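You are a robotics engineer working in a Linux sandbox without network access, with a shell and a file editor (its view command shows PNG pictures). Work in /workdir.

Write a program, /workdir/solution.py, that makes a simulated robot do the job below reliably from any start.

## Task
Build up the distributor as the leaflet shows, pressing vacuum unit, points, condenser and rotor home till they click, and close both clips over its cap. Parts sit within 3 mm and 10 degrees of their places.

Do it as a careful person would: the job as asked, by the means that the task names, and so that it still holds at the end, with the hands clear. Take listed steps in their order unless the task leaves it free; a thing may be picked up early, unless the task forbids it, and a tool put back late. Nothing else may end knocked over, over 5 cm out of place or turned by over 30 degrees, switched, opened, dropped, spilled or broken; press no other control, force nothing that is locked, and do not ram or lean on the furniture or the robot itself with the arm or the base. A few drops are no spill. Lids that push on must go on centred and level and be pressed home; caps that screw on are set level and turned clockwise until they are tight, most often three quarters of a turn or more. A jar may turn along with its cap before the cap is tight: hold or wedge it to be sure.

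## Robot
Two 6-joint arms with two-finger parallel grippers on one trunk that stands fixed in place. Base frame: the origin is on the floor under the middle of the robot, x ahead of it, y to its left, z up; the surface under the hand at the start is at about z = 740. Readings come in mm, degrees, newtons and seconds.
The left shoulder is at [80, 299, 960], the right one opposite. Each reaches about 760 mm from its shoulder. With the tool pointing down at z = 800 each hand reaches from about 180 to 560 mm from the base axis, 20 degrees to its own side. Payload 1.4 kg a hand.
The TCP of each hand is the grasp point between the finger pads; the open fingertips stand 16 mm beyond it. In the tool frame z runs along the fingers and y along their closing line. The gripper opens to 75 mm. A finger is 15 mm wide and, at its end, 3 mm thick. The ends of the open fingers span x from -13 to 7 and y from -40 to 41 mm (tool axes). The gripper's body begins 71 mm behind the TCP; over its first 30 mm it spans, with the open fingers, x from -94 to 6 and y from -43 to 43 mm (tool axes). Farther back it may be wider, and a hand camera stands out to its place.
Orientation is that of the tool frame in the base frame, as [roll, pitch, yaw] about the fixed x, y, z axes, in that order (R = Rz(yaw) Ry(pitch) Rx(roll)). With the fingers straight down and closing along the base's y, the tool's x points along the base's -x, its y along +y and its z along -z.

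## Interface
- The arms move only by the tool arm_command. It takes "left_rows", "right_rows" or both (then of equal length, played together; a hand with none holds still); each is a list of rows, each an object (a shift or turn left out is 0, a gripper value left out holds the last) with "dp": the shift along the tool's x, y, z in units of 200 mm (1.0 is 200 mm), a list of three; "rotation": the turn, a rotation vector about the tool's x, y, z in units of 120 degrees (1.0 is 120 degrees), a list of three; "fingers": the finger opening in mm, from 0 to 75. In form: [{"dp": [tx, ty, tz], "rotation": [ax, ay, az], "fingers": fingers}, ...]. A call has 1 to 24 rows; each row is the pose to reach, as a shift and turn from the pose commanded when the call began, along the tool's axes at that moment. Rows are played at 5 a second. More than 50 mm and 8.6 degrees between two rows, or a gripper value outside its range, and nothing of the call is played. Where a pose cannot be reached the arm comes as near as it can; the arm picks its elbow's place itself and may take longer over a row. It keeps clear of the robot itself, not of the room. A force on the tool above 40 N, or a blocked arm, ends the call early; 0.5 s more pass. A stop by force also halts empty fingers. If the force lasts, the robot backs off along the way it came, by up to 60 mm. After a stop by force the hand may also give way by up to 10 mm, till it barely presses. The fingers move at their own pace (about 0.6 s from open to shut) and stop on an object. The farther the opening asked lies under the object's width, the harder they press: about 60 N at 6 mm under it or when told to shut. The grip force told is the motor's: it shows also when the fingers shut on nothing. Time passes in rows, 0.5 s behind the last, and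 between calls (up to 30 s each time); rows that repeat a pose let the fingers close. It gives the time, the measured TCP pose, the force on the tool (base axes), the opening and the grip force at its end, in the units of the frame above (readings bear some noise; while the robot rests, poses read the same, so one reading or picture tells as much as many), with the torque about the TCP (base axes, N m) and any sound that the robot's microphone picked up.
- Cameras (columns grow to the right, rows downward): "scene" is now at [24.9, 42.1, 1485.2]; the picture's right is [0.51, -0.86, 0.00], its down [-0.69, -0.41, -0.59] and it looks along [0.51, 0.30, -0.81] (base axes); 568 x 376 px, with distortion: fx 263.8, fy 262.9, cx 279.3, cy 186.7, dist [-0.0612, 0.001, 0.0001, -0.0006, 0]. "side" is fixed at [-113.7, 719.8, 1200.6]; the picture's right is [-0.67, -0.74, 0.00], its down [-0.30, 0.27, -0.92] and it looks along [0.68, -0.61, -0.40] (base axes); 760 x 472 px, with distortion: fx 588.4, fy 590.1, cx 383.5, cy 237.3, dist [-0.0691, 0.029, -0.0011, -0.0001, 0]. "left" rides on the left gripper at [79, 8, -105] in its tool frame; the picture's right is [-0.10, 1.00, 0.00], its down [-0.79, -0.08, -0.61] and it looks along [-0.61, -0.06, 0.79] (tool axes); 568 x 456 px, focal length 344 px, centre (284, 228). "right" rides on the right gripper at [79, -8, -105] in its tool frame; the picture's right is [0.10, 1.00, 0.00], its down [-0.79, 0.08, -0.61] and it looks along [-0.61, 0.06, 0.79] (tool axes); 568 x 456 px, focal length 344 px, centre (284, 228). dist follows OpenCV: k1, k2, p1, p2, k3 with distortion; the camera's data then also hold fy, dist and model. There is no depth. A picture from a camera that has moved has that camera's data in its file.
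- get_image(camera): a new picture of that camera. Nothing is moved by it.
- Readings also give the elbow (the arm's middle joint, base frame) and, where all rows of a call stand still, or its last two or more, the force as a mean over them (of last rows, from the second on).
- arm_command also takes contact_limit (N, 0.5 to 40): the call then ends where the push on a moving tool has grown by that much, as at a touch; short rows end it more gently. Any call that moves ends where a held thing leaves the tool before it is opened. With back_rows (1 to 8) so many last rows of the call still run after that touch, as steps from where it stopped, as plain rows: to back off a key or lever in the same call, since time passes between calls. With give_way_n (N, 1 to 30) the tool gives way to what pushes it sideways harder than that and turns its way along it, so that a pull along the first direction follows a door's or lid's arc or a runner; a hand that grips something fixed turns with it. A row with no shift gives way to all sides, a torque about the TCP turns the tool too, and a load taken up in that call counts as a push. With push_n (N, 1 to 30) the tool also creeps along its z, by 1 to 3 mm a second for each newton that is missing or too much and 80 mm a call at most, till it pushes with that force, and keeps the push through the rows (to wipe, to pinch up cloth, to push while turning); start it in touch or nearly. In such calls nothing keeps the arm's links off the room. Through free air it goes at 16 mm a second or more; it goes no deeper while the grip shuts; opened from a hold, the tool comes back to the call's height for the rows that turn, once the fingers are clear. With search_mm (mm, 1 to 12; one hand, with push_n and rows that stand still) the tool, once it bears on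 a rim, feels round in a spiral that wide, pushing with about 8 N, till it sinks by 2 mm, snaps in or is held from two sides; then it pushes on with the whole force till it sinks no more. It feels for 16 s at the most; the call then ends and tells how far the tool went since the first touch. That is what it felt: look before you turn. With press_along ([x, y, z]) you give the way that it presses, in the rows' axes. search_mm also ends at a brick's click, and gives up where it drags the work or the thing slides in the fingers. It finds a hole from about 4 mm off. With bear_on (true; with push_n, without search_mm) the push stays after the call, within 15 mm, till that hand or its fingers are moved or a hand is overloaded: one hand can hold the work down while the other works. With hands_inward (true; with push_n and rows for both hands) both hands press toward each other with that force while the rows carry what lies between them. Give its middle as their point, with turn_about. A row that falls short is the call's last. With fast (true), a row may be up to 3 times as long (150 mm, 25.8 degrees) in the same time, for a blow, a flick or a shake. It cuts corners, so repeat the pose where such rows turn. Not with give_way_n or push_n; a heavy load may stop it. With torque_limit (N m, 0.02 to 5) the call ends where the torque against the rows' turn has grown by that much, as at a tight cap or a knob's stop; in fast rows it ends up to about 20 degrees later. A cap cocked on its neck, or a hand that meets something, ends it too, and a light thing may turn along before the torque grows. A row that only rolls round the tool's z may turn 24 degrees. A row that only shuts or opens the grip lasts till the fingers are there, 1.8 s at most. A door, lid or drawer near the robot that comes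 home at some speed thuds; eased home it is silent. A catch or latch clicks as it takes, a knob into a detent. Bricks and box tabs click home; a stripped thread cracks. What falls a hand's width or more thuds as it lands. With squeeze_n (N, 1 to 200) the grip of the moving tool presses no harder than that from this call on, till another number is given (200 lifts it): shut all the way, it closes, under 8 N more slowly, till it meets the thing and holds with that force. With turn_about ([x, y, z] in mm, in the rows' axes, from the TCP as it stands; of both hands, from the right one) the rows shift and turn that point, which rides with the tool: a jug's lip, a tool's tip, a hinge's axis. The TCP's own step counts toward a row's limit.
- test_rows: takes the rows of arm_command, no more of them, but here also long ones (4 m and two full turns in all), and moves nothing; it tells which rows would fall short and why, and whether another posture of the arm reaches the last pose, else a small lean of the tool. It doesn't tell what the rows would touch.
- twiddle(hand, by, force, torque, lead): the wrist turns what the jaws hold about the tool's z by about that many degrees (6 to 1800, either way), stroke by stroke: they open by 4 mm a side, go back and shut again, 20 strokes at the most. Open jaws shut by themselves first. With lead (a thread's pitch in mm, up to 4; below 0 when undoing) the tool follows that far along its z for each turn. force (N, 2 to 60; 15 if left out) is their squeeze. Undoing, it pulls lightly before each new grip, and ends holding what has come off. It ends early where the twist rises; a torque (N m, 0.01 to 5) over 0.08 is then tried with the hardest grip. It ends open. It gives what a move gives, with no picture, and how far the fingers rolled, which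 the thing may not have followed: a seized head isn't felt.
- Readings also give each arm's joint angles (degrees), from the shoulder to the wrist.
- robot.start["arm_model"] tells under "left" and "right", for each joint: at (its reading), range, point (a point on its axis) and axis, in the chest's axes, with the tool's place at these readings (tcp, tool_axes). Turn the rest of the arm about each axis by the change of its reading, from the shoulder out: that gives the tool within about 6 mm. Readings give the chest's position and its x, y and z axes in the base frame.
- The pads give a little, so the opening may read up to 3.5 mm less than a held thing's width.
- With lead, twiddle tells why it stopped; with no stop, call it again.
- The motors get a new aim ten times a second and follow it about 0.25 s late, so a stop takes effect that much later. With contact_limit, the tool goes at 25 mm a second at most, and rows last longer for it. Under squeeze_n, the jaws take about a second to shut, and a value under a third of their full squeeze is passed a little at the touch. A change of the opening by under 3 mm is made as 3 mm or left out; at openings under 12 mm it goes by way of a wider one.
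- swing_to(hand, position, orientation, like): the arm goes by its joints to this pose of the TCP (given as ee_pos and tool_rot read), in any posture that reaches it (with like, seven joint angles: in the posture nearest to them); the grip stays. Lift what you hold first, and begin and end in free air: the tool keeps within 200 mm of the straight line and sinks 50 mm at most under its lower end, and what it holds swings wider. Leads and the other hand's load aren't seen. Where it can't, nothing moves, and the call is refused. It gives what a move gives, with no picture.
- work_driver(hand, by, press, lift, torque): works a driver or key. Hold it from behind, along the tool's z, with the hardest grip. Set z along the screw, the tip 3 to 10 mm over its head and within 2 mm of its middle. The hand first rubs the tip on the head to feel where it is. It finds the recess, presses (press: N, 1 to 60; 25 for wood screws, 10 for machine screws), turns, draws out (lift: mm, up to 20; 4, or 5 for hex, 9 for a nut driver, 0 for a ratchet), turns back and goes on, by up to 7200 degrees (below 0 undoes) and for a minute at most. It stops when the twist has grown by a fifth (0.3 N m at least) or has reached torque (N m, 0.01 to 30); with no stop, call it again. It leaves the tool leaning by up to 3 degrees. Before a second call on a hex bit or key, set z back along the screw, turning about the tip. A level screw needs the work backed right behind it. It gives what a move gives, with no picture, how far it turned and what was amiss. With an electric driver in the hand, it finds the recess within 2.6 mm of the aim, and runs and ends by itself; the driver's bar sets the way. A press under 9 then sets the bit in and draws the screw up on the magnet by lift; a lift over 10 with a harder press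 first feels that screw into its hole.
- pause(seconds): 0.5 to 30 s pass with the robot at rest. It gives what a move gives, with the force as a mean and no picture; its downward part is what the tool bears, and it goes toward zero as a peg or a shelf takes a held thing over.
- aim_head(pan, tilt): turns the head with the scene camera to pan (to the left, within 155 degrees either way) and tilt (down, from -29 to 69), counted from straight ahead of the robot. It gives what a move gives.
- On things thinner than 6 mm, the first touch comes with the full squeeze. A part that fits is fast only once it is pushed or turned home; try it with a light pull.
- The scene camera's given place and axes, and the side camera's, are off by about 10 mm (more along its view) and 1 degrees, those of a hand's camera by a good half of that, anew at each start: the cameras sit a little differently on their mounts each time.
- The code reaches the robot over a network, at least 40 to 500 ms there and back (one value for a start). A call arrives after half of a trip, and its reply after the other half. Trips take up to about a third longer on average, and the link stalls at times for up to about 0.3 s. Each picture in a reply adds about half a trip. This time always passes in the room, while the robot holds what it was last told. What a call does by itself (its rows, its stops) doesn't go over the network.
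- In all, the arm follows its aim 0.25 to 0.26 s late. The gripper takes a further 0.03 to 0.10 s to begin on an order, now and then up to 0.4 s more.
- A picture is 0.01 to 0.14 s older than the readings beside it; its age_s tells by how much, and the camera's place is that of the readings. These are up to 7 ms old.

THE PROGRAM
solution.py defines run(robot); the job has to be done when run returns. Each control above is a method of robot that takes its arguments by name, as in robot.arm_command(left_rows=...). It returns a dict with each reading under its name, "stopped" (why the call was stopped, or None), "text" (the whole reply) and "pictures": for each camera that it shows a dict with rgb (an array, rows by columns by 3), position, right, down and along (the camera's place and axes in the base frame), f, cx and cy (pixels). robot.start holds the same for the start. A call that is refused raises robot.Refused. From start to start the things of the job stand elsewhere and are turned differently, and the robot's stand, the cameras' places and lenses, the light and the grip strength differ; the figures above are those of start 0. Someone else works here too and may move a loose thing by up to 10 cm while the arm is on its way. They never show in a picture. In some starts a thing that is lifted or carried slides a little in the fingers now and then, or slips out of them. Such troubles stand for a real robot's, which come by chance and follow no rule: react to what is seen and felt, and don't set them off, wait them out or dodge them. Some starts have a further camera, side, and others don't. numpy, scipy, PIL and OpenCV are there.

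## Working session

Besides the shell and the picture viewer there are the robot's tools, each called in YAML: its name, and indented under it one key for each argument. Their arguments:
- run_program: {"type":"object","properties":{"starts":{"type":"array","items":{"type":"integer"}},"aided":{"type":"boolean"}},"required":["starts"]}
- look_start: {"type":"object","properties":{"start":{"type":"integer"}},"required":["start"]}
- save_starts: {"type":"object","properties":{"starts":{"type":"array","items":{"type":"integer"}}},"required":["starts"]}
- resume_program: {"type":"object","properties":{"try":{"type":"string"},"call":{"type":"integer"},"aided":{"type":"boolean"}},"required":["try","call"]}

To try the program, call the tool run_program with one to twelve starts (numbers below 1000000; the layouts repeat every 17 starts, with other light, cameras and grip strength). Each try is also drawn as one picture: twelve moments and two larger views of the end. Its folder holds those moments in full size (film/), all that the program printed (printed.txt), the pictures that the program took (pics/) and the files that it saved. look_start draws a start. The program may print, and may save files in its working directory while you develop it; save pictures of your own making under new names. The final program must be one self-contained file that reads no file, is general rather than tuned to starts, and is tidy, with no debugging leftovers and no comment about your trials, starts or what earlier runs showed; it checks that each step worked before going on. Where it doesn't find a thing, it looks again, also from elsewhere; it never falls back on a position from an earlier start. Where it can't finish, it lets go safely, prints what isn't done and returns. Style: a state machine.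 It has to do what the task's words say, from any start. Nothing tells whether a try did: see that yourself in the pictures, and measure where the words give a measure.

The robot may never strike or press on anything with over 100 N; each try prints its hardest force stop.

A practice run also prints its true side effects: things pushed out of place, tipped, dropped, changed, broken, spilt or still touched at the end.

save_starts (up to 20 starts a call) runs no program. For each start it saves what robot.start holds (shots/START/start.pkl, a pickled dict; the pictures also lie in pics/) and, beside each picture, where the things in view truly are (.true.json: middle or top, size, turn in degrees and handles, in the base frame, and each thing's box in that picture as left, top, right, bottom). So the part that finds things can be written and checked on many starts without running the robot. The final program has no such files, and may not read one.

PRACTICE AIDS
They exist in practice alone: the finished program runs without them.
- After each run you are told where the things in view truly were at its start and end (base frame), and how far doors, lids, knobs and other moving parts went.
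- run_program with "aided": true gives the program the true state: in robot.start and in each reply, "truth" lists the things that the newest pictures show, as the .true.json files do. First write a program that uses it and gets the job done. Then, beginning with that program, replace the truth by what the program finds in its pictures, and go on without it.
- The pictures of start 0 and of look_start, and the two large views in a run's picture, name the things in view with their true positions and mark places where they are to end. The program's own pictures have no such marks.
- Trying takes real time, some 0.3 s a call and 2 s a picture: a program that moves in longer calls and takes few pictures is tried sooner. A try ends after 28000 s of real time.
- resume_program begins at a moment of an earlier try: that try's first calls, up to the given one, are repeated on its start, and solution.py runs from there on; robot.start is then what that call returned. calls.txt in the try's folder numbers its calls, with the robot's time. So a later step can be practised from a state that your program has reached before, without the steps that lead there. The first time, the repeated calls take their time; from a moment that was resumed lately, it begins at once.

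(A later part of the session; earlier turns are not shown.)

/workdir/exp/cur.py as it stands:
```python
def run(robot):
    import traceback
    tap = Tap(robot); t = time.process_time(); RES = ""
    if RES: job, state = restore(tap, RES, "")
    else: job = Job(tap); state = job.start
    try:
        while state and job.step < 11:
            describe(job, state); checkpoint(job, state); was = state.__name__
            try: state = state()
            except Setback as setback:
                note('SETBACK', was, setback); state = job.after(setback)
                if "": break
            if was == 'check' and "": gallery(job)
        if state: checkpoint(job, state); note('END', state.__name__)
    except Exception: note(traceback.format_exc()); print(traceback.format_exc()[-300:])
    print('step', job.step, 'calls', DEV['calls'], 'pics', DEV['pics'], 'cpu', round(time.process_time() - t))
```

```bash
cd /workdir && ls && wc -l src/* && cat mk.sh build.sh && cat exp/drop.py
```

```text
__pycache__
ba.py
ba0.pkl
ba1.pkl
build.sh
ck.py
crops.py
dev.py
ed.py
exp
fing.pkl
fm.py
g1.py
g2.py
house.pkl
house2.pkl
kfit.py
kin0.py
lag.py
lg.sh
maps.py
mc.py
mdl.py
mk.sh
mont.py
p1.py
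parts0.pkl
parts1.pkl
pics
plot.py
runs
sfm.py
shade.py
shots
sim.py
solution.py
src
src_bak1
src_bak2
src_bak3
src_bak4
src_bak5
st.sh
start0
t1.py
t10.py
t11.py
t12.py
t13.py
t14.py
t15.py
t16.py
t17.py
t18.py
t19.py
t2.py
t20.py
t21.py
t22.py
t23.py
t24.py
t25.py
t26.py
t27.py
t28.py
t29.py
t3.py
t30.py
t31.py
t4.py
t40.py
t41.py
t42.py
t43.py
t44.py
t45.py
t46.py
t47.py
t48.py
t49.py
t5.py
t50.py
t51.py
t52.py
t53.py
t54.py
t55.py
t56.py
t6.py
t7.py
t8.py
t9.py
tab.py
v
viz.py
   199 src/a_geom.py
   164 src/b_models.py
   327 src/c_fit.py
   284 src/d_arm.py
   350 src/e_world.py
   454 src/f_plan.py
   183 src/g_crew.py
   578 src/h_job.py
    86 src/kin0.py
   140 src/z_dev.py
  2765 total
#!/bin/bash
# usage: mk.sh UNTIL_STEP [RUN CALL]
cd /workdir; cat > exp/cur.py <<Q
def run(robot):
    import traceback
    tap = Tap(robot); t = time.process_time(); RES = "$2"
    if RES: job, state = restore(tap, RES, "$3")
    else: job = Job(tap); state = job.start
    try:
        while state and job.step < $1:
            describe(job, state); checkpoint(job, state); was = state.__name__
            try: state = state()
            except Setback as setback:
                note('SETBACK', was, setback); state = job.after(setback)
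                if "$STOP": break
            if was == 'check' and "$GALLERY": gallery(job)
        if state: checkpoint(job, state); note('END', state.__name__)
    except Exception: note(traceback.format_exc()); print(traceback.format_exc()[-300:])
    print('step', job.step, 'calls', DEV['calls'], 'pics', DEV['pics'], 'cpu', round(time.process_time() - t))
Q
./build.sh src/z_dev.py $EXTRA exp/cur.py
#!/bin/bash
# usage: build.sh [extra files]
cd /workdir; python3 - "$@" <<'P'
import sys,glob
fs=sorted(glob.glob('src/[a-h]_*.py'))+sys.argv[1:]
open('solution.py','w').write('\n\n'.join(open(f).read().strip('\n')+'\n' for f in fs))
P
python3 -m py_compile solution.py
import random
DROPS = collections.Counter({ROTOR: 3, CONDENSER: 2, VACUUM: 1, POINTS: 1, WEIGHT: 2})
_convey = Job.convey
def convey(s):
    arm, kind = s.move.arm, s.part.kind
    if DROPS[kind] > 0 and s.move.final and not s.docked:
        rnd = random.Random(int(abs(arm.tool[0, 3]) * 1000))
        for _ in range(200):
            T = shift(rnd.uniform(-30, 30), rnd.uniform(-30, 30), rnd.uniform(50, 110)) @ arm.tool @ pose(ry(rnd.choice((-1, 1)) * rnd.uniform(25, 60)) @ rx(rnd.uniform(-35, 35)))
            q = arm.joints_for(T)
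            if joint_room(q) > 5 and arm_gap(s.world.things, arm, q, 50) > 25 and norm((T[:3, 3] - s.housing.middle)[:2]) > 110 and route(s.world.things, arm, q):
                DROPS[kind] -= 1; s.travel(arm, q); arm.set_fingers(arm.opening + 15); s.tries = 0
                note('  DROPPED', kind.name, T[:3, 3]); raise Setback('practice drop')
    return _convey(s)
convey.__name__ = 'convey'; Job.convey = convey
```

```bash
cd /workdir && cat src/f_plan.py
```

```text
# ----------------------------------------------------------------------------------------------
# Planning: room for the hand, routes, viewpoints, grasps and the seats of the parts
# ----------------------------------------------------------------------------------------------

# The hand in the tool's axes: the corners of its fingers, and rounded boxes for its body, motor and camera.
HAND_CORNERS = np.array([[x, side * thick, z] for z, far, thick in zip(FINGER_Z, FINGER_REACH, FINGER_THICK)
                         for x in (far, FINGER_NEAR) for side in (-1, 1)])
CAMERA_MIDDLE, CAMERA_RADIUS = np.array([84, 0, -112]), 25
HAND_LOW = np.array([[[-94, -50, -105]], [[-44, 0, -170]], [[0, -8, -112]]])
HAND_HIGH = np.array([[[12, 50, -66]], [[-44, 0, -105]], [[84, 8, -112]]])
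HAND_ROUNDING = np.array([[0], [38], [CAMERA_RADIUS]])
CAMERA_CORNERS = np.array([[x, y, z] for x, z in ((92, -103), (105, -116)) for y in (-25, 25)])
STAND_FRONT, STAND_TOP, SHOULDER_RADIUS = 161, 856, 55
FINGERTIP, SHOVE_OPENING, HOVER = np.array([2.5, 0, 16]), 6, 55


def box_gap(points, low, high):
    beyond = np.maximum(np.maximum(low - points, points - high), 0)
    return np.sqrt(np.einsum("...i,...i", beyond, beyond))


def hand_gaps(points, opening):
    """The distances from the hand to points in the tool's axes."""
    x, y, z = points.T
    beside = np.abs(y) - opening / 2
    finger = np.array([np.maximum(0.74 * (np.interp(z, FINGER_Z, FINGER_REACH) - x), x - FINGER_NEAR),
                       np.maximum(-beside, beside - np.interp(z, FINGER_Z, FINGER_THICK)), np.maximum(z - 16, -71 - z)])
    finger = np.linalg.norm(np.maximum(finger, 0), axis=0) + np.minimum(finger.max(axis=0), 0)
    return np.minimum(finger, (box_gap(points, HAND_LOW, HAND_HIGH) - HAND_ROUNDING).min(axis=0))


def hand_corners(opening):
    return HAND_CORNERS + np.sign(HAND_CORNERS * [0, 1, 0]) * opening / 2


def bench_gap(tool, opening):
    """The height of the hand's lowest point over the bench."""
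    lowest = min((hand_corners(opening) @ tool[2, :3]).min(), CAMERA_MIDDLE @ tool[2, :3] - CAMERA_RADIUS)
    return lowest + tool[2, 3] - TABLE


def stand_gap(arm, joints, opening):
    """The room between the hand and the robot's own stand or shoulder, as the robot reckons it."""
    x, y, z = carry(link_frames(arm.side, joints)[6], np.vstack([hand_corners(opening), CAMERA_CORNERS])).T
    shoulder = np.hypot(x - arm.foot[0], y - arm.foot[1]) - SHOULDER_RADIUS
    return min(np.maximum(x - STAND_FRONT, z - STAND_TOP).min(), shoulder.min())


def things_gap(things, tool, opening, enough=30):
    """The least distance from the hand to some things; more than enough is not told apart."""
    gap, back = enough, inv(tool)
    for thing, apart in zip(things, hand_gaps(carry(back, np.reshape([t.middle for t in things], (-1, 3))), opening)):
        if apart < thing.kind.mesh.radius + gap:
            gap = min(gap, hand_gaps(carry(back @ thing.frame, thing.kind.cloud), opening).min())
    return gap


def points_gap(things, points, enough):
    gap = enough
    for thing in things:
        local = carry(inv(thing.frame), points)
        local = local[box_gap(local, thing.kind.mesh.low, thing.kind.mesh.high) < gap]
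        if len(local):
            gap = min(gap, thing.kind.tree.query(local, distance_upper_bound=gap)[0].min())
    return gap


def arm_gap(things, arm, joints, opening, floor=0):
    """The room that the arm and its load have at these joint angles."""
    frames = arm.true_frames(joints)
    tool, forearm = frames[6], np.linspace(frames[2, :3, 3], frames[3, :3, 3], 6)
    gap = min(bench_gap(tool, opening) - floor, things_gap(things, tool, opening), stand_gap(arm, joints, opening) - 4,
              points_gap(things, np.vstack([forearm, frames[4, :3, 3]]), 80) - 50)
    if arm.load:
        mesh = arm.load.kind.mesh
        points = carry(tool @ arm.load.frame, mesh.cloud(mesh.radius / 5))
        gap = min(gap, points[:, 2].min() - TABLE - floor, points_gap(things, points, 30))
    return gap


def raised(arm, tool, height):
    """Joint angles that hold the tool so much higher, drawn in as far as the arm's reach demands."""
    inward = unit((arm.foot - tool[:3, 3]) * [1, 1, 0])
    for drawn in np.arange(0, 2.01, 0.125) * height:
        joints = arm.joints_for(shift(*(height * UP + drawn * inward)) @ tool)
        if joint_room(joints) > 1:
            return joints
    return None


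def withdrawn(tool, height):
    """The tool drawn back along its fingers by up to 24 mm, and from there upward."""
    return shift(0, 0, max(height - 24, 0)) @ tool @ shift(0, 0, -min(height, 24))


def descent(tool):
    return [withdrawn(tool, height) for height in (0, 11, 24, 38, HOVER)]


def route(things, arm, goal, floor=0, care=1.0):
    """Joint angles that lead clear of everything to the goal: aside if need be, up, across and down."""
    start, opening = arm.joints, arm.opening
    ends = [(joints, arm.tool_at(joints), arm_gap(things, arm, joints, opening, floor)) for joints in (start, goal)]

    def clear(a, b):
        way = step_between(arm.tool_at(a), arm.tool_at(b))
        for joints in np.linspace(a, b, math.ceil(max(norm(way[:3]) / 15, np.abs(b - a).max() / 5)) + 1)[1:]:
            place = arm.tool_at(joints)[:3, 3]
            needed = min(24, *(min(gap - 2, 5) + 0.15 * max(norm((place - tool[:3, 3]) * [1, 1, 0.3]) - 12, 0)
                               for _, tool, gap in ends))
            if arm_gap(things, arm, joints, opening, floor) < min(needed, care * needed):
                return False
        return True

    cruise = 160 if norm((ends[0][1] - ends[1][1])[:2, 3]) > 60 else 0
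    levels = TABLE + np.concatenate([np.arange(cruise, 361, 40), np.arange(cruise - 40, -1, -40)])
    for sidestep in [np.zeros(3)] + [45 * rz(course)[:, 0] for course in range(0, 360, 45)]:
        aside = arm.joints_for(shift(*sidestep) @ ends[0][1]) if sidestep.any() else start
        for level in levels if aside is start or joint_room(aside) > 1 and clear(start, aside) else []:
            corners = [joints if tool[2, 3] > level else raised(arm, arm.tool_at(joints), level - tool[2, 3])
                       for joints, (_, tool, _) in zip((aside, goal), ends)]
            if all(corner is not None for corner in corners):
                path = [aside, *corners, goal]
                if clear(*corners) and clear(*path[:2]) and clear(*path[2:]):
                    return path[aside is start:]
    return None


def viewpoints(things, arm, point, distance, floor=0):
    """Joint angles from which the arm's camera shows a point clear of the fingers, the best first."""
    found, outward = [], heading(point - arm.foot)
    for turn, tilt in itertools.product(range(-100, 101, 25), (-15, 0, 15, 30, 42)):
        rot = rz(outward + turn) @ ry(-tilt) @ DOWN
        eye = point - distance * rot @ [-sin(19), 0, cos(19)]
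        place = eye - rot @ arm.mount[:3, 3]
        joints = arm.joints_for(pose(rot, place)) if norm((place - arm.foot)[:2]) > 175 else None
        if joint_room(joints) > 4 and arm_gap(things, arm, joints, arm.opening, floor) > 20:
            hidden = points_gap([t for t in things if norm(t.middle - point) > t.kind.mesh.radius],
                                np.linspace(point, eye, 25)[2:], 15) < 15
            found.append((abs(turn) / 100 + abs(tilt - 5) / 30 + 3 * hidden, joints))
    return sorted(found, key=lambda entry: entry[0])


class Grasp:
    """A way to hold a part: the tool's pose in the part's axes. A firm one will do for seating it."""

    def __init__(self, tool, middle, width, play, cost=0.0, firm=True):
        self.tool, self.middle, self.width, self.play, self.cost, self.firm = tool, middle, width, play, cost, firm
        self.opening, self.square, self.shifted = width + 2 * play, tool, False

    def skewed(self, kind, frame):
        """Rougher grasps of the part at a frame, turned about the vertical and leaning sideways."""
        up, most = frame[2, :3], 0 if kind in ROUND_GRIPS else min(20, 520 / self.width)
        level = unit(np.cross(up, self.tool[:3, 1]))
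        for turn, lean in itertools.product({0, -most, most}, range(-28, 29, 7)):
            tool = pose(rotmat(up * turn) @ rotmat(level * lean), self.middle) @ shift(*-self.middle) @ self.tool
            tool = shift(*(up * max(0, 1 - bench_gap(frame @ tool, self.opening)))) @ tool
            x, y, z = carry(inv(tool), kind.cloud).T
            bitten = y[(z < 13.5) & (np.abs(x - FINGERTIP[0]) < 6) & (np.abs(y) < self.opening / 2)]
            if (turn or lean) and len(bitten) and np.ptp(bitten) > self.width * cos(lean) - 1.5:
                grasp = Grasp(tool, self.middle, self.width, self.play, self.cost + abs(turn) / 15 + abs(lean) / 8, False)
                grasp.square = self.tool
                yield grasp


def grasps(kind, middle, width, turns, tilts, depths, play=6, cost=0.0, firm=True, axes=LEVEL):
    """Grasps that come down on a point, closing along y turned about z and tilted about that line."""
    found = []
    for turn, tilt, depth in itertools.product(turns, tilts, depths):
        tool = pose(axes @ rz(turn) @ ry(tilt) @ DOWN, middle) @ shift(-2, 0, -depth)
        points = carry(inv(tool), kind.cloud)
        beside = points[np.abs(points[:, 1]) > width / 2 + 0.8]
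        if hand_gaps(points, width + 2 * play).min() > 0.9 and (kind is not ROTOR or all(hand_gaps(beside, width) > 4)):
            found.append(Grasp(tool, np.array(middle, float), width, play, cost + 0.15 * (depth - depths[0]), firm))
    return found


ROUND, HALVES, QUARTERS = range(0, 360, 15), (0, 180), (90, 270)
ALL_TILTS, SOME_TILTS = range(-180, 180, 9), (0, -10, 10, -20, 20, -30, 30, -40, 40, -48, 48)
ROUND_GRIPS = (PLATE, SHAFT, ROTOR, CAP)
TURN_IN_GRIP = (*ROUND_GRIPS, WEIGHT)
GRASPS = {
    VACUUM: grasps(VACUUM, (-36.8, 0, 0), 45.6, HALVES, range(-72, 73, 6), (4,), play=8),
    PLATE: grasps(PLATE, (0, 0, 13), 23.2, ROUND[::3], SOME_TILTS, (9, 11, 13), play=4)
    + grasps(PLATE, (0, 0, 13), 23.2, [*ROUND[1::3], *ROUND[2::3]], SOME_TILTS, (11, 13), play=4, cost=1, firm=False),
    POINTS: grasps(POINTS, (0, 0, 12), 28, QUARTERS, ALL_TILTS, (12.5, 14))
    + grasps(POINTS, (-8.5, 0, 9.5), 13.6, HALVES, ALL_TILTS, (11, 13), cost=1, firm=False)
    + grasps(POINTS, (-8.5, 0, 8.4), 17, HALVES, ALL_TILTS, (11, 13, 14.5), cost=1, firm=False, axes=rx(90)),
    CONDENSER: grasps(CONDENSER, (0, 0, 11), 24, QUARTERS, ALL_TILTS, (12.5, 13.5))
    + grasps(CONDENSER, (0, 0, 8.8), 16.4, HALVES, ALL_TILTS, (11, 13), cost=1, firm=False),
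    SHAFT: grasps(SHAFT, (0, 0, 88), 11.6, ROUND, range(-60, 61, 10), (7, 10), play=4)
    + grasps(SHAFT, (0, 0, 45), 11.8, ROUND, (85, 100, 115, 130, -85, -100, -115, -130), (10,), cost=1, firm=False)
    + grasps(SHAFT, (0, 0, 88), 11.6, ROUND, (70, -70, 80, -80), (10,), play=4, cost=1, firm=False),
    WEIGHT: sum((grasps(WEIGHT, (22 * cos(a), 22 * sin(a), 5.5), 15.3, (a + 90, a + 270), SOME_TILTS, (12, 13.5), 5,
                        ((a - 42) / 24) ** 2, 15 < a < 75) for a in (10, 25, 40, 55, 70, 82)), [])
    + sum((grasps(WEIGHT, (12.2, 11.8, z), 46, (40, 220), ALL_TILTS, (12, 13.5), 5, 1.5 + abs(z - 4.3) / 4, False)
           for z in (0.3, 4.3, 8.3)), []),
    ROTOR: grasps(ROTOR, (0, 0, 9.5), 24, (0, -10, 10, -20, 20, 180, 170, 190, 160, 200), SOME_TILTS, (9, 12))
    + sum((grasps(ROTOR, rz(a) @ (9.2, 0, 12), 41.7, (a + 90, a + 270), ALL_TILTS, (10, 13), 6, 1.5 + abs(a) / 10, False)
           for a in (0, -11, 11)), []),
    CAP: grasps(CAP, (0, 0, 89), 17.2, ROUND, SOME_TILTS, (3, 8), play=5),
}


class Seat:
    """Where a part belongs on its base and from which way it comes.

    Three distances from there tell where it meets the mouth, where it is surely inside, and
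    where it is let go. A part that is turned in stands in its bore already."""

    def __init__(self, kind, base, frames, mouth, inside, let_go=0.0, way=-UP, clicks=False, turned_in=False,
                 tolerance=(2.2, 7.5)):
        self.kind, self.base, self.frames, self.way, self.tolerance = kind, base, frames, np.array(way, float), tolerance
        self.mouth, self.inside, self.let_go, self.clicks, self.turned_in = mouth, inside, let_go, clicks, turned_in

    def holds(self, part, place):
        """Whether a part is within the tolerance of its place."""
        errors = norm(part.middle - carry(place, self.kind.mesh.middle)), norm(step_between(place, part.frame)[3:])
        return all(np.less(errors, self.tolerance))


def turns_at(place, turns):
    return [pose(rz(turn), place) for turn in turns]


SEATS = [
    Seat(VACUUM, HOUSING, [shift(-30.8, 0, 54)], 12.7, 8.5, way=(1, 0, 0), clicks=True),
    Seat(PLATE, HOUSING, [shift(0, 0, 74)], 10, 4),
    Seat(POINTS, PLATE, [shift(0, 25.5, 4)], 4.4, 2.9, clicks=True),
    Seat(CONDENSER, PLATE, turns_at((0, -25.5, 4), HALVES), 4.4, 2.9, clicks=True),
    Seat(SHAFT, HOUSING, turns_at((0, 0, 39.3), ROUND), 52.7, 43, tolerance=(12, 12)),
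    Seat(SHAFT, HOUSING, turns_at((0, 0, 33.6), HALVES), 5.7, 2.8, turned_in=True),
    Seat(WEIGHT, SHAFT, turns_at((0, 0, 72), (90,)), 11.3, 8, let_go=5),
    Seat(WEIGHT, SHAFT, turns_at((0, 0, 72), (270,)), 11.3, 8, let_go=5),
    Seat(ROTOR, SHAFT, turns_at((0, 0, 84.3), (270,)), 9.7, 5, clicks=True),
    Seat(CAP, HOUSING, turns_at((0, 0, 78), HALVES), 6, 4),
]


class Move:
    """A part's way from where it lies: the arm, the grasp, and its seat or a stop on the bench.

    A part that is shoved is not held: the grasp is where the fingertips start behind it."""

    def __init__(self, cost, part, arm, grasp, goal, final=False, shoved=False):
        self.cost, self.part, self.arm, self.grasp, self.goal = cost, part, arm, grasp, goal
        self.final, self.shoved = final, shoved


def cheapest(costs, count):
    return dict(sorted(costs.items(), key=lambda item: item[1])[:count])


class Planner:
    """Finds a grasp that serves both where a part lies and at its seat, or else a stop between."""

    def __init__(self, arms, others, part, seat, base, shunned, least_room):
        self.arms, self.others, self.part, self.seat, self.base = arms, others, part, seat, base
        self.shunned, self.least_room = shunned, least_room
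        self.lying = [thing for thing in others if thing.kind in GRASPS and not thing.aloft]
        self.way = base[:3, :3] @ seat.way
        self.choices = list(itertools.product(arms, GRASPS[part.kind]))

    @staticmethod
    def awkwardness(arm, tool, opening, rise):
        """The cost of a tool pose for an arm that must get there from a rise away."""
        joints = arm.joints_for(tool)
        if joint_room(joints) < 2.5 or joint_room(arm.joints_for(shift(*rise) @ tool)) < 1.5:
            return math.inf
        if tool[0, 3] < 350 and stand_gap(arm, joints, opening) < 12:
            return math.inf
        return ((angle_between(tool[:3, 2], -UP) / 35) ** 2 + max(0, 1 - joint_room(joints) / 15) * 2
                + max(0, 60 - joints[2]) / 25 + max(0, 34 - joints[2]) / 3)

    def reachable(self, frame, choices, low=0.8):
        """The cost of those pairs of an arm and a grasp that get at the part over an empty bench."""
        costs = {}
        for arm, grasp in choices:
            tool = frame @ grasp.tool
            if tool[2, 2] < -0.6 and abs(tool[2, 1]) < 0.5 and bench_gap(tool, grasp.opening) > low:
                lean = abs(tool[2, 1])
                cost = self.awkwardness(arm, tool, grasp.opening, 20 * UP) + grasp.cost + 5 * lean
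                if cost < math.inf and (lean < 0.2 or not grasp.firm):
                    costs[arm, grasp] = cost
        return costs

    def room(self, tools, opening, things=None):
        """The hand's least distance from things at some poses."""
        gap = 10
        for tool in tools:
            if gap > -1:
                gap = things_gap(self.others if things is None else things, tool, opening, gap)
        return gap

    def screened(self, arm, frame, grasp):
        """How much other things keep the camera from seeing a part that the hand comes down on, from 0 to 1."""
        eye = (frame @ grasp.tool @ arm.mount)[:3, 3] + 30 * UP
        return 1 - points_gap(self.others, np.linspace(carry(frame, grasp.middle), eye, 14)[2:], 12) / 12

    def distrust(self, arm, grasp):
        """The cost of being like the grasps that have led to setbacks."""
        return 2 * sum(arm is other and norm(step_between(tool, grasp.tool)[3:]) < 22 for other, tool in self.shunned)

    def level_choices(self, up):
        """The pairs of an arm and a grasp that come from above and close level, given the part's upward way."""
        return [(arm, grasp) for arm, grasp in self.choices
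                if abs(up @ grasp.tool[:3, 1]) < 0.2 and up @ grasp.tool[:3, 2] < -0.6]

    def picks(self, frame=None, rough=True):
        """The cost of each way to pick the part up, with rough ways only where there is no good one."""
        def roomy(choices):
            costs = {}
            for (arm, grasp), cost in cheapest(self.reachable(frame, choices), None).items():
                tools = descent(frame @ grasp.tool) if len(costs) < 200 else None
                room = self.room(tools, grasp.opening) if tools else 0
                if room > self.least_room and self.room(tools[1:], grasp.opening, [part]) > 3:
                    costs[arm, grasp] = (cost + (10 - room) ** 2 / 12 + 4 * self.screened(arm, frame, grasp)
                                         + self.distrust(arm, grasp))
            return costs

        frame = self.part.frame if frame is None else frame
        part, level = Thing(self.part.kind, frame), self.level_choices(frame[2, :3])
        costs = roomy(level)
        if rough and min(costs.values(), default=math.inf) > 5:
            costs.update(roomy((arm, skewed) for arm, grasp in level for skewed in grasp.skewed(part.kind, frame)))
        return costs

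    def blindness(self, arm, tool, goal):
        """The cost of a poor view of the seat from the camera."""
        camera = shift(*(-self.way * self.seat.mouth)) @ tool @ arm.mount
        mouth = goal[:3, 3] - self.way * self.seat.mouth
        _, down, along = carry(inv(camera), mouth)
        steep = angle_between(mouth - camera[:3, 3], -UP)
        return max(0, -down / along - 0.35) * 40 + max(0, steep - 60) / 10 + max(0, 18 - steep) / 4

    def seatings(self, choices, enough=12, least_room=0.3):
        """The cheapest moves by which these pairs of an arm and a grasp seat the part."""
        options, rise = [], -self.way * (self.seat.mouth + 12)
        goals = [self.base @ frame for frame in self.seat.frames]
        if self.seat.turned_in:
            goals = [min(goals, key=lambda goal: norm(step_between(goal, self.part.frame)))]
        for ((arm, grasp), before), goal in itertools.product(choices.items(), goals):
            tool = shift(*(-self.way * self.seat.let_go)) @ goal @ grasp.tool
            if grasp.firm and tool[2, 2] < -0.6 and bench_gap(tool, grasp.opening) > 4:
                cost = before + self.awkwardness(arm, tool, grasp.opening, rise)
                if cost < math.inf:
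                    cost += self.blindness(arm, tool, goal)
                    options.append((Move(cost, self.part, arm, grasp, goal, final=True), tool))
        moves = {}
        for move, tool in sorted(options, key=lambda option: option[0].cost):
            if len(moves) < enough and (move.arm, move.grasp) not in moves:
                tools = [shift(*(share * rise)) @ tool for share in (0, 0.2, 0.45, 0.7, 1, 1.5, 2)]
                room = self.room(tools[:5], move.grasp.width + 2)
                if room > least_room and self.room(tools, move.grasp.opening, self.lying) > 6 + least_room:
                    move.cost += max(0, 4 - room) / 2
                    moves[move.arm, move.grasp] = move
        return moves

    def ways_down(self, now):
        """The turns in which a part that lay so may be let go on the bench, each with the one it comes to rest in."""
        kind = self.part.kind
        if kind.axis is not None:
            now = LEVEL if kind is VACUUM else ry(65) @ rz(heading((-now[2, 0], now[2, 1])))
        yield now, now
        for rest in (rest[:3, :3] for rest in kind.rests if kind.axis is None):
            if abs(rest[2] @ now[2]) < 0.5 and rest[2, 2] > now[2, 2] - 0.5:
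                short = 5 if kind is WEIGHT and rest[2, 2] < 0.5 else 24
                yield rest @ rotmat(unit(np.cross(now[2], rest[2])) * short), rest

    def prospects(self, rest):
        """What remains to be done after each way to pick the part from this turn: seat it, or tip it farther up."""
        choices = self.level_choices(rest[2])
        costs = {choice: move.cost for choice, move in self.seatings(dict.fromkeys(choices, 0), 60).items()}
        for held, then in self.ways_down(rest):
            frame = shift(0, 0, TABLE) @ self.part.kind.resting(held)
            for arm, grasp in choices if then[2, 2] > rest[2, 2] + 0.5 else []:
                tool = frame @ grasp.tool
                if tool[2, 2] < -0.7 and abs(tool[2, 1]) < 0.2 and bench_gap(tool, grasp.opening) > -1:
                    costs.setdefault((arm, grasp), 16 - 8 * then[2, 2])
        return costs

    def relay(self, picks, spots):
        """The move to the stop on the bench from which the seat is best reached, or None."""
        picks, best, kind = cheapest(picks, 50), None, self.part.kind
        for held, rest in self.ways_down(kind.lying_near(self.part.frame)[:3, :3]):
            prospects = self.prospects(rest)
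            for spot, turn in itertools.product(spots, range(0, 360, 30)):
                goal = pose(rz(turn), spot) @ kind.resting(held)
                puts = {choice: cost + picks[choice] for choice, cost in self.reachable(goal, picks, -1).items()}
                if puts and norm(step_between(self.part.frame, goal)) > 25:
                    onward = self.reachable(pose(rz(turn), spot) @ kind.resting(rest), prospects)
                    onward = sorted(cost + prospects[choice] for choice, cost in onward.items())
                    onward = np.mean(onward[:4]) if len(onward) > 1 else 30 + abs(spot[1]) / 100
                    for (arm, grasp), cost in cheapest(puts, 3).items():
                        if ((best is None or cost + onward < best.cost)
                                and self.room(descent(goal @ grasp.tool), grasp.opening) > 9):
                            best = Move(cost + onward, self.part, arm, grasp, goal)
        return best

    def strokes(self, course, length):
        """The moves that shove the part so far along the bench with the fingertips, the cheapest first."""
        part, moves = self.part, []
        points = carry(part.frame, part.kind.cloud)
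        centre, way = points.mean(axis=0) * [1, 1, 0], rz(course)[:, 0]
        along, across, _ = ((points - centre) @ rz(course)).T
        tip = centre + way * (along[np.abs(across) < 9].min() - 14) + (TABLE + 5) * UP
        for swing, lean, roll in itertools.product(range(0, 360, 30), (8, 20, 32, 44), range(0, 360, 30)):
            tool = pose(rz(swing) @ rx(lean) @ rz(roll) @ DOWN, tip) @ shift(*-FINGERTIP)
            tool = shift(0, 0, 2 - bench_gap(tool, SHOVE_OPENING)) @ tool
            for arm in self.arms if carry(tool, FINGERTIP)[2] < TABLE + 6 else []:
                cost = sum(self.awkwardness(arm, shift(*(step * way)) @ tool, SHOVE_OPENING, 10 * UP)
                           for step in (0, length + 8)) / 2
                grasp = Grasp(inv(part.frame) @ tool, part.kind.mesh.middle, SHOVE_OPENING, 0)
                moves.append(Move(cost + self.distrust(arm, grasp), part, arm, grasp,
                                  shift(*((length + 8) * way)) @ part.frame, shoved=True))
        return sorted((move for move in moves if move.cost < math.inf), key=lambda move: move.cost)

    def shove(self):
        """The move that shoves a part which the fingers cannot get round to a better place, or None."""
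        part, places = self.part, []
        points = carry(part.frame, part.kind.cloud)
        for course, length in itertools.product(range(0, 360, 30), (30, 60)):
            way = rz(course)[:, 0] * length
            gaps = [points_gap(self.others, points + share * way, 50) for share in (0, 0.3, 0.6, 1)]
            if min(gaps[1:]) > min(gaps[0], 8):
                picks = self.picks(shift(*way) @ part.frame, rough=False)
                far = min(norm(part.middle + way - arm.foot) for arm in self.arms)
                places.append((np.mean(sorted([*picks.values(), 12, 12, 12, 12])[:4]) - gaps[-1] / 10
                               + max(0, far - 480) / 15 + length / 40, course, length))
        for _, course, length in sorted(places):
            for move in self.strokes(course, length):
                start, end = part.frame @ move.grasp.tool, move.goal @ move.grasp.tool
                if (self.room(descent(start), SHOVE_OPENING, [part]) > 2
                        and self.room([*descent(start), blend(start, end, 0.5), *descent(end)], SHOVE_OPENING) > 4):
                    return move
        return None

    def seat_is_open(self):
        """Whether the part and the hand have room at the seat."""
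        goal, reach = self.base @ self.seat.frames[0], np.linspace(0, self.seat.mouth + 30, 4)
        passage = np.vstack([carry(goal, self.part.kind.cloud) - out * self.way for out in reach])
        return points_gap(self.lying, passage, 6) > 5 and self.seatings(dict.fromkeys(self.choices, 0), 1)

    def plan(self, spots):
        """The best move for the part, or None."""
        if not self.seat_is_open():
            return None
        picks = self.picks()
        move = min(self.seatings(picks).values(), key=lambda move: move.cost, default=None)
        if (move is None or move.cost > 7) and not self.seat.turned_in:
            relay = self.relay(picks, spots)
            if relay and (move is None or relay.cost + 4 < move.cost):
                return relay
        return move
```

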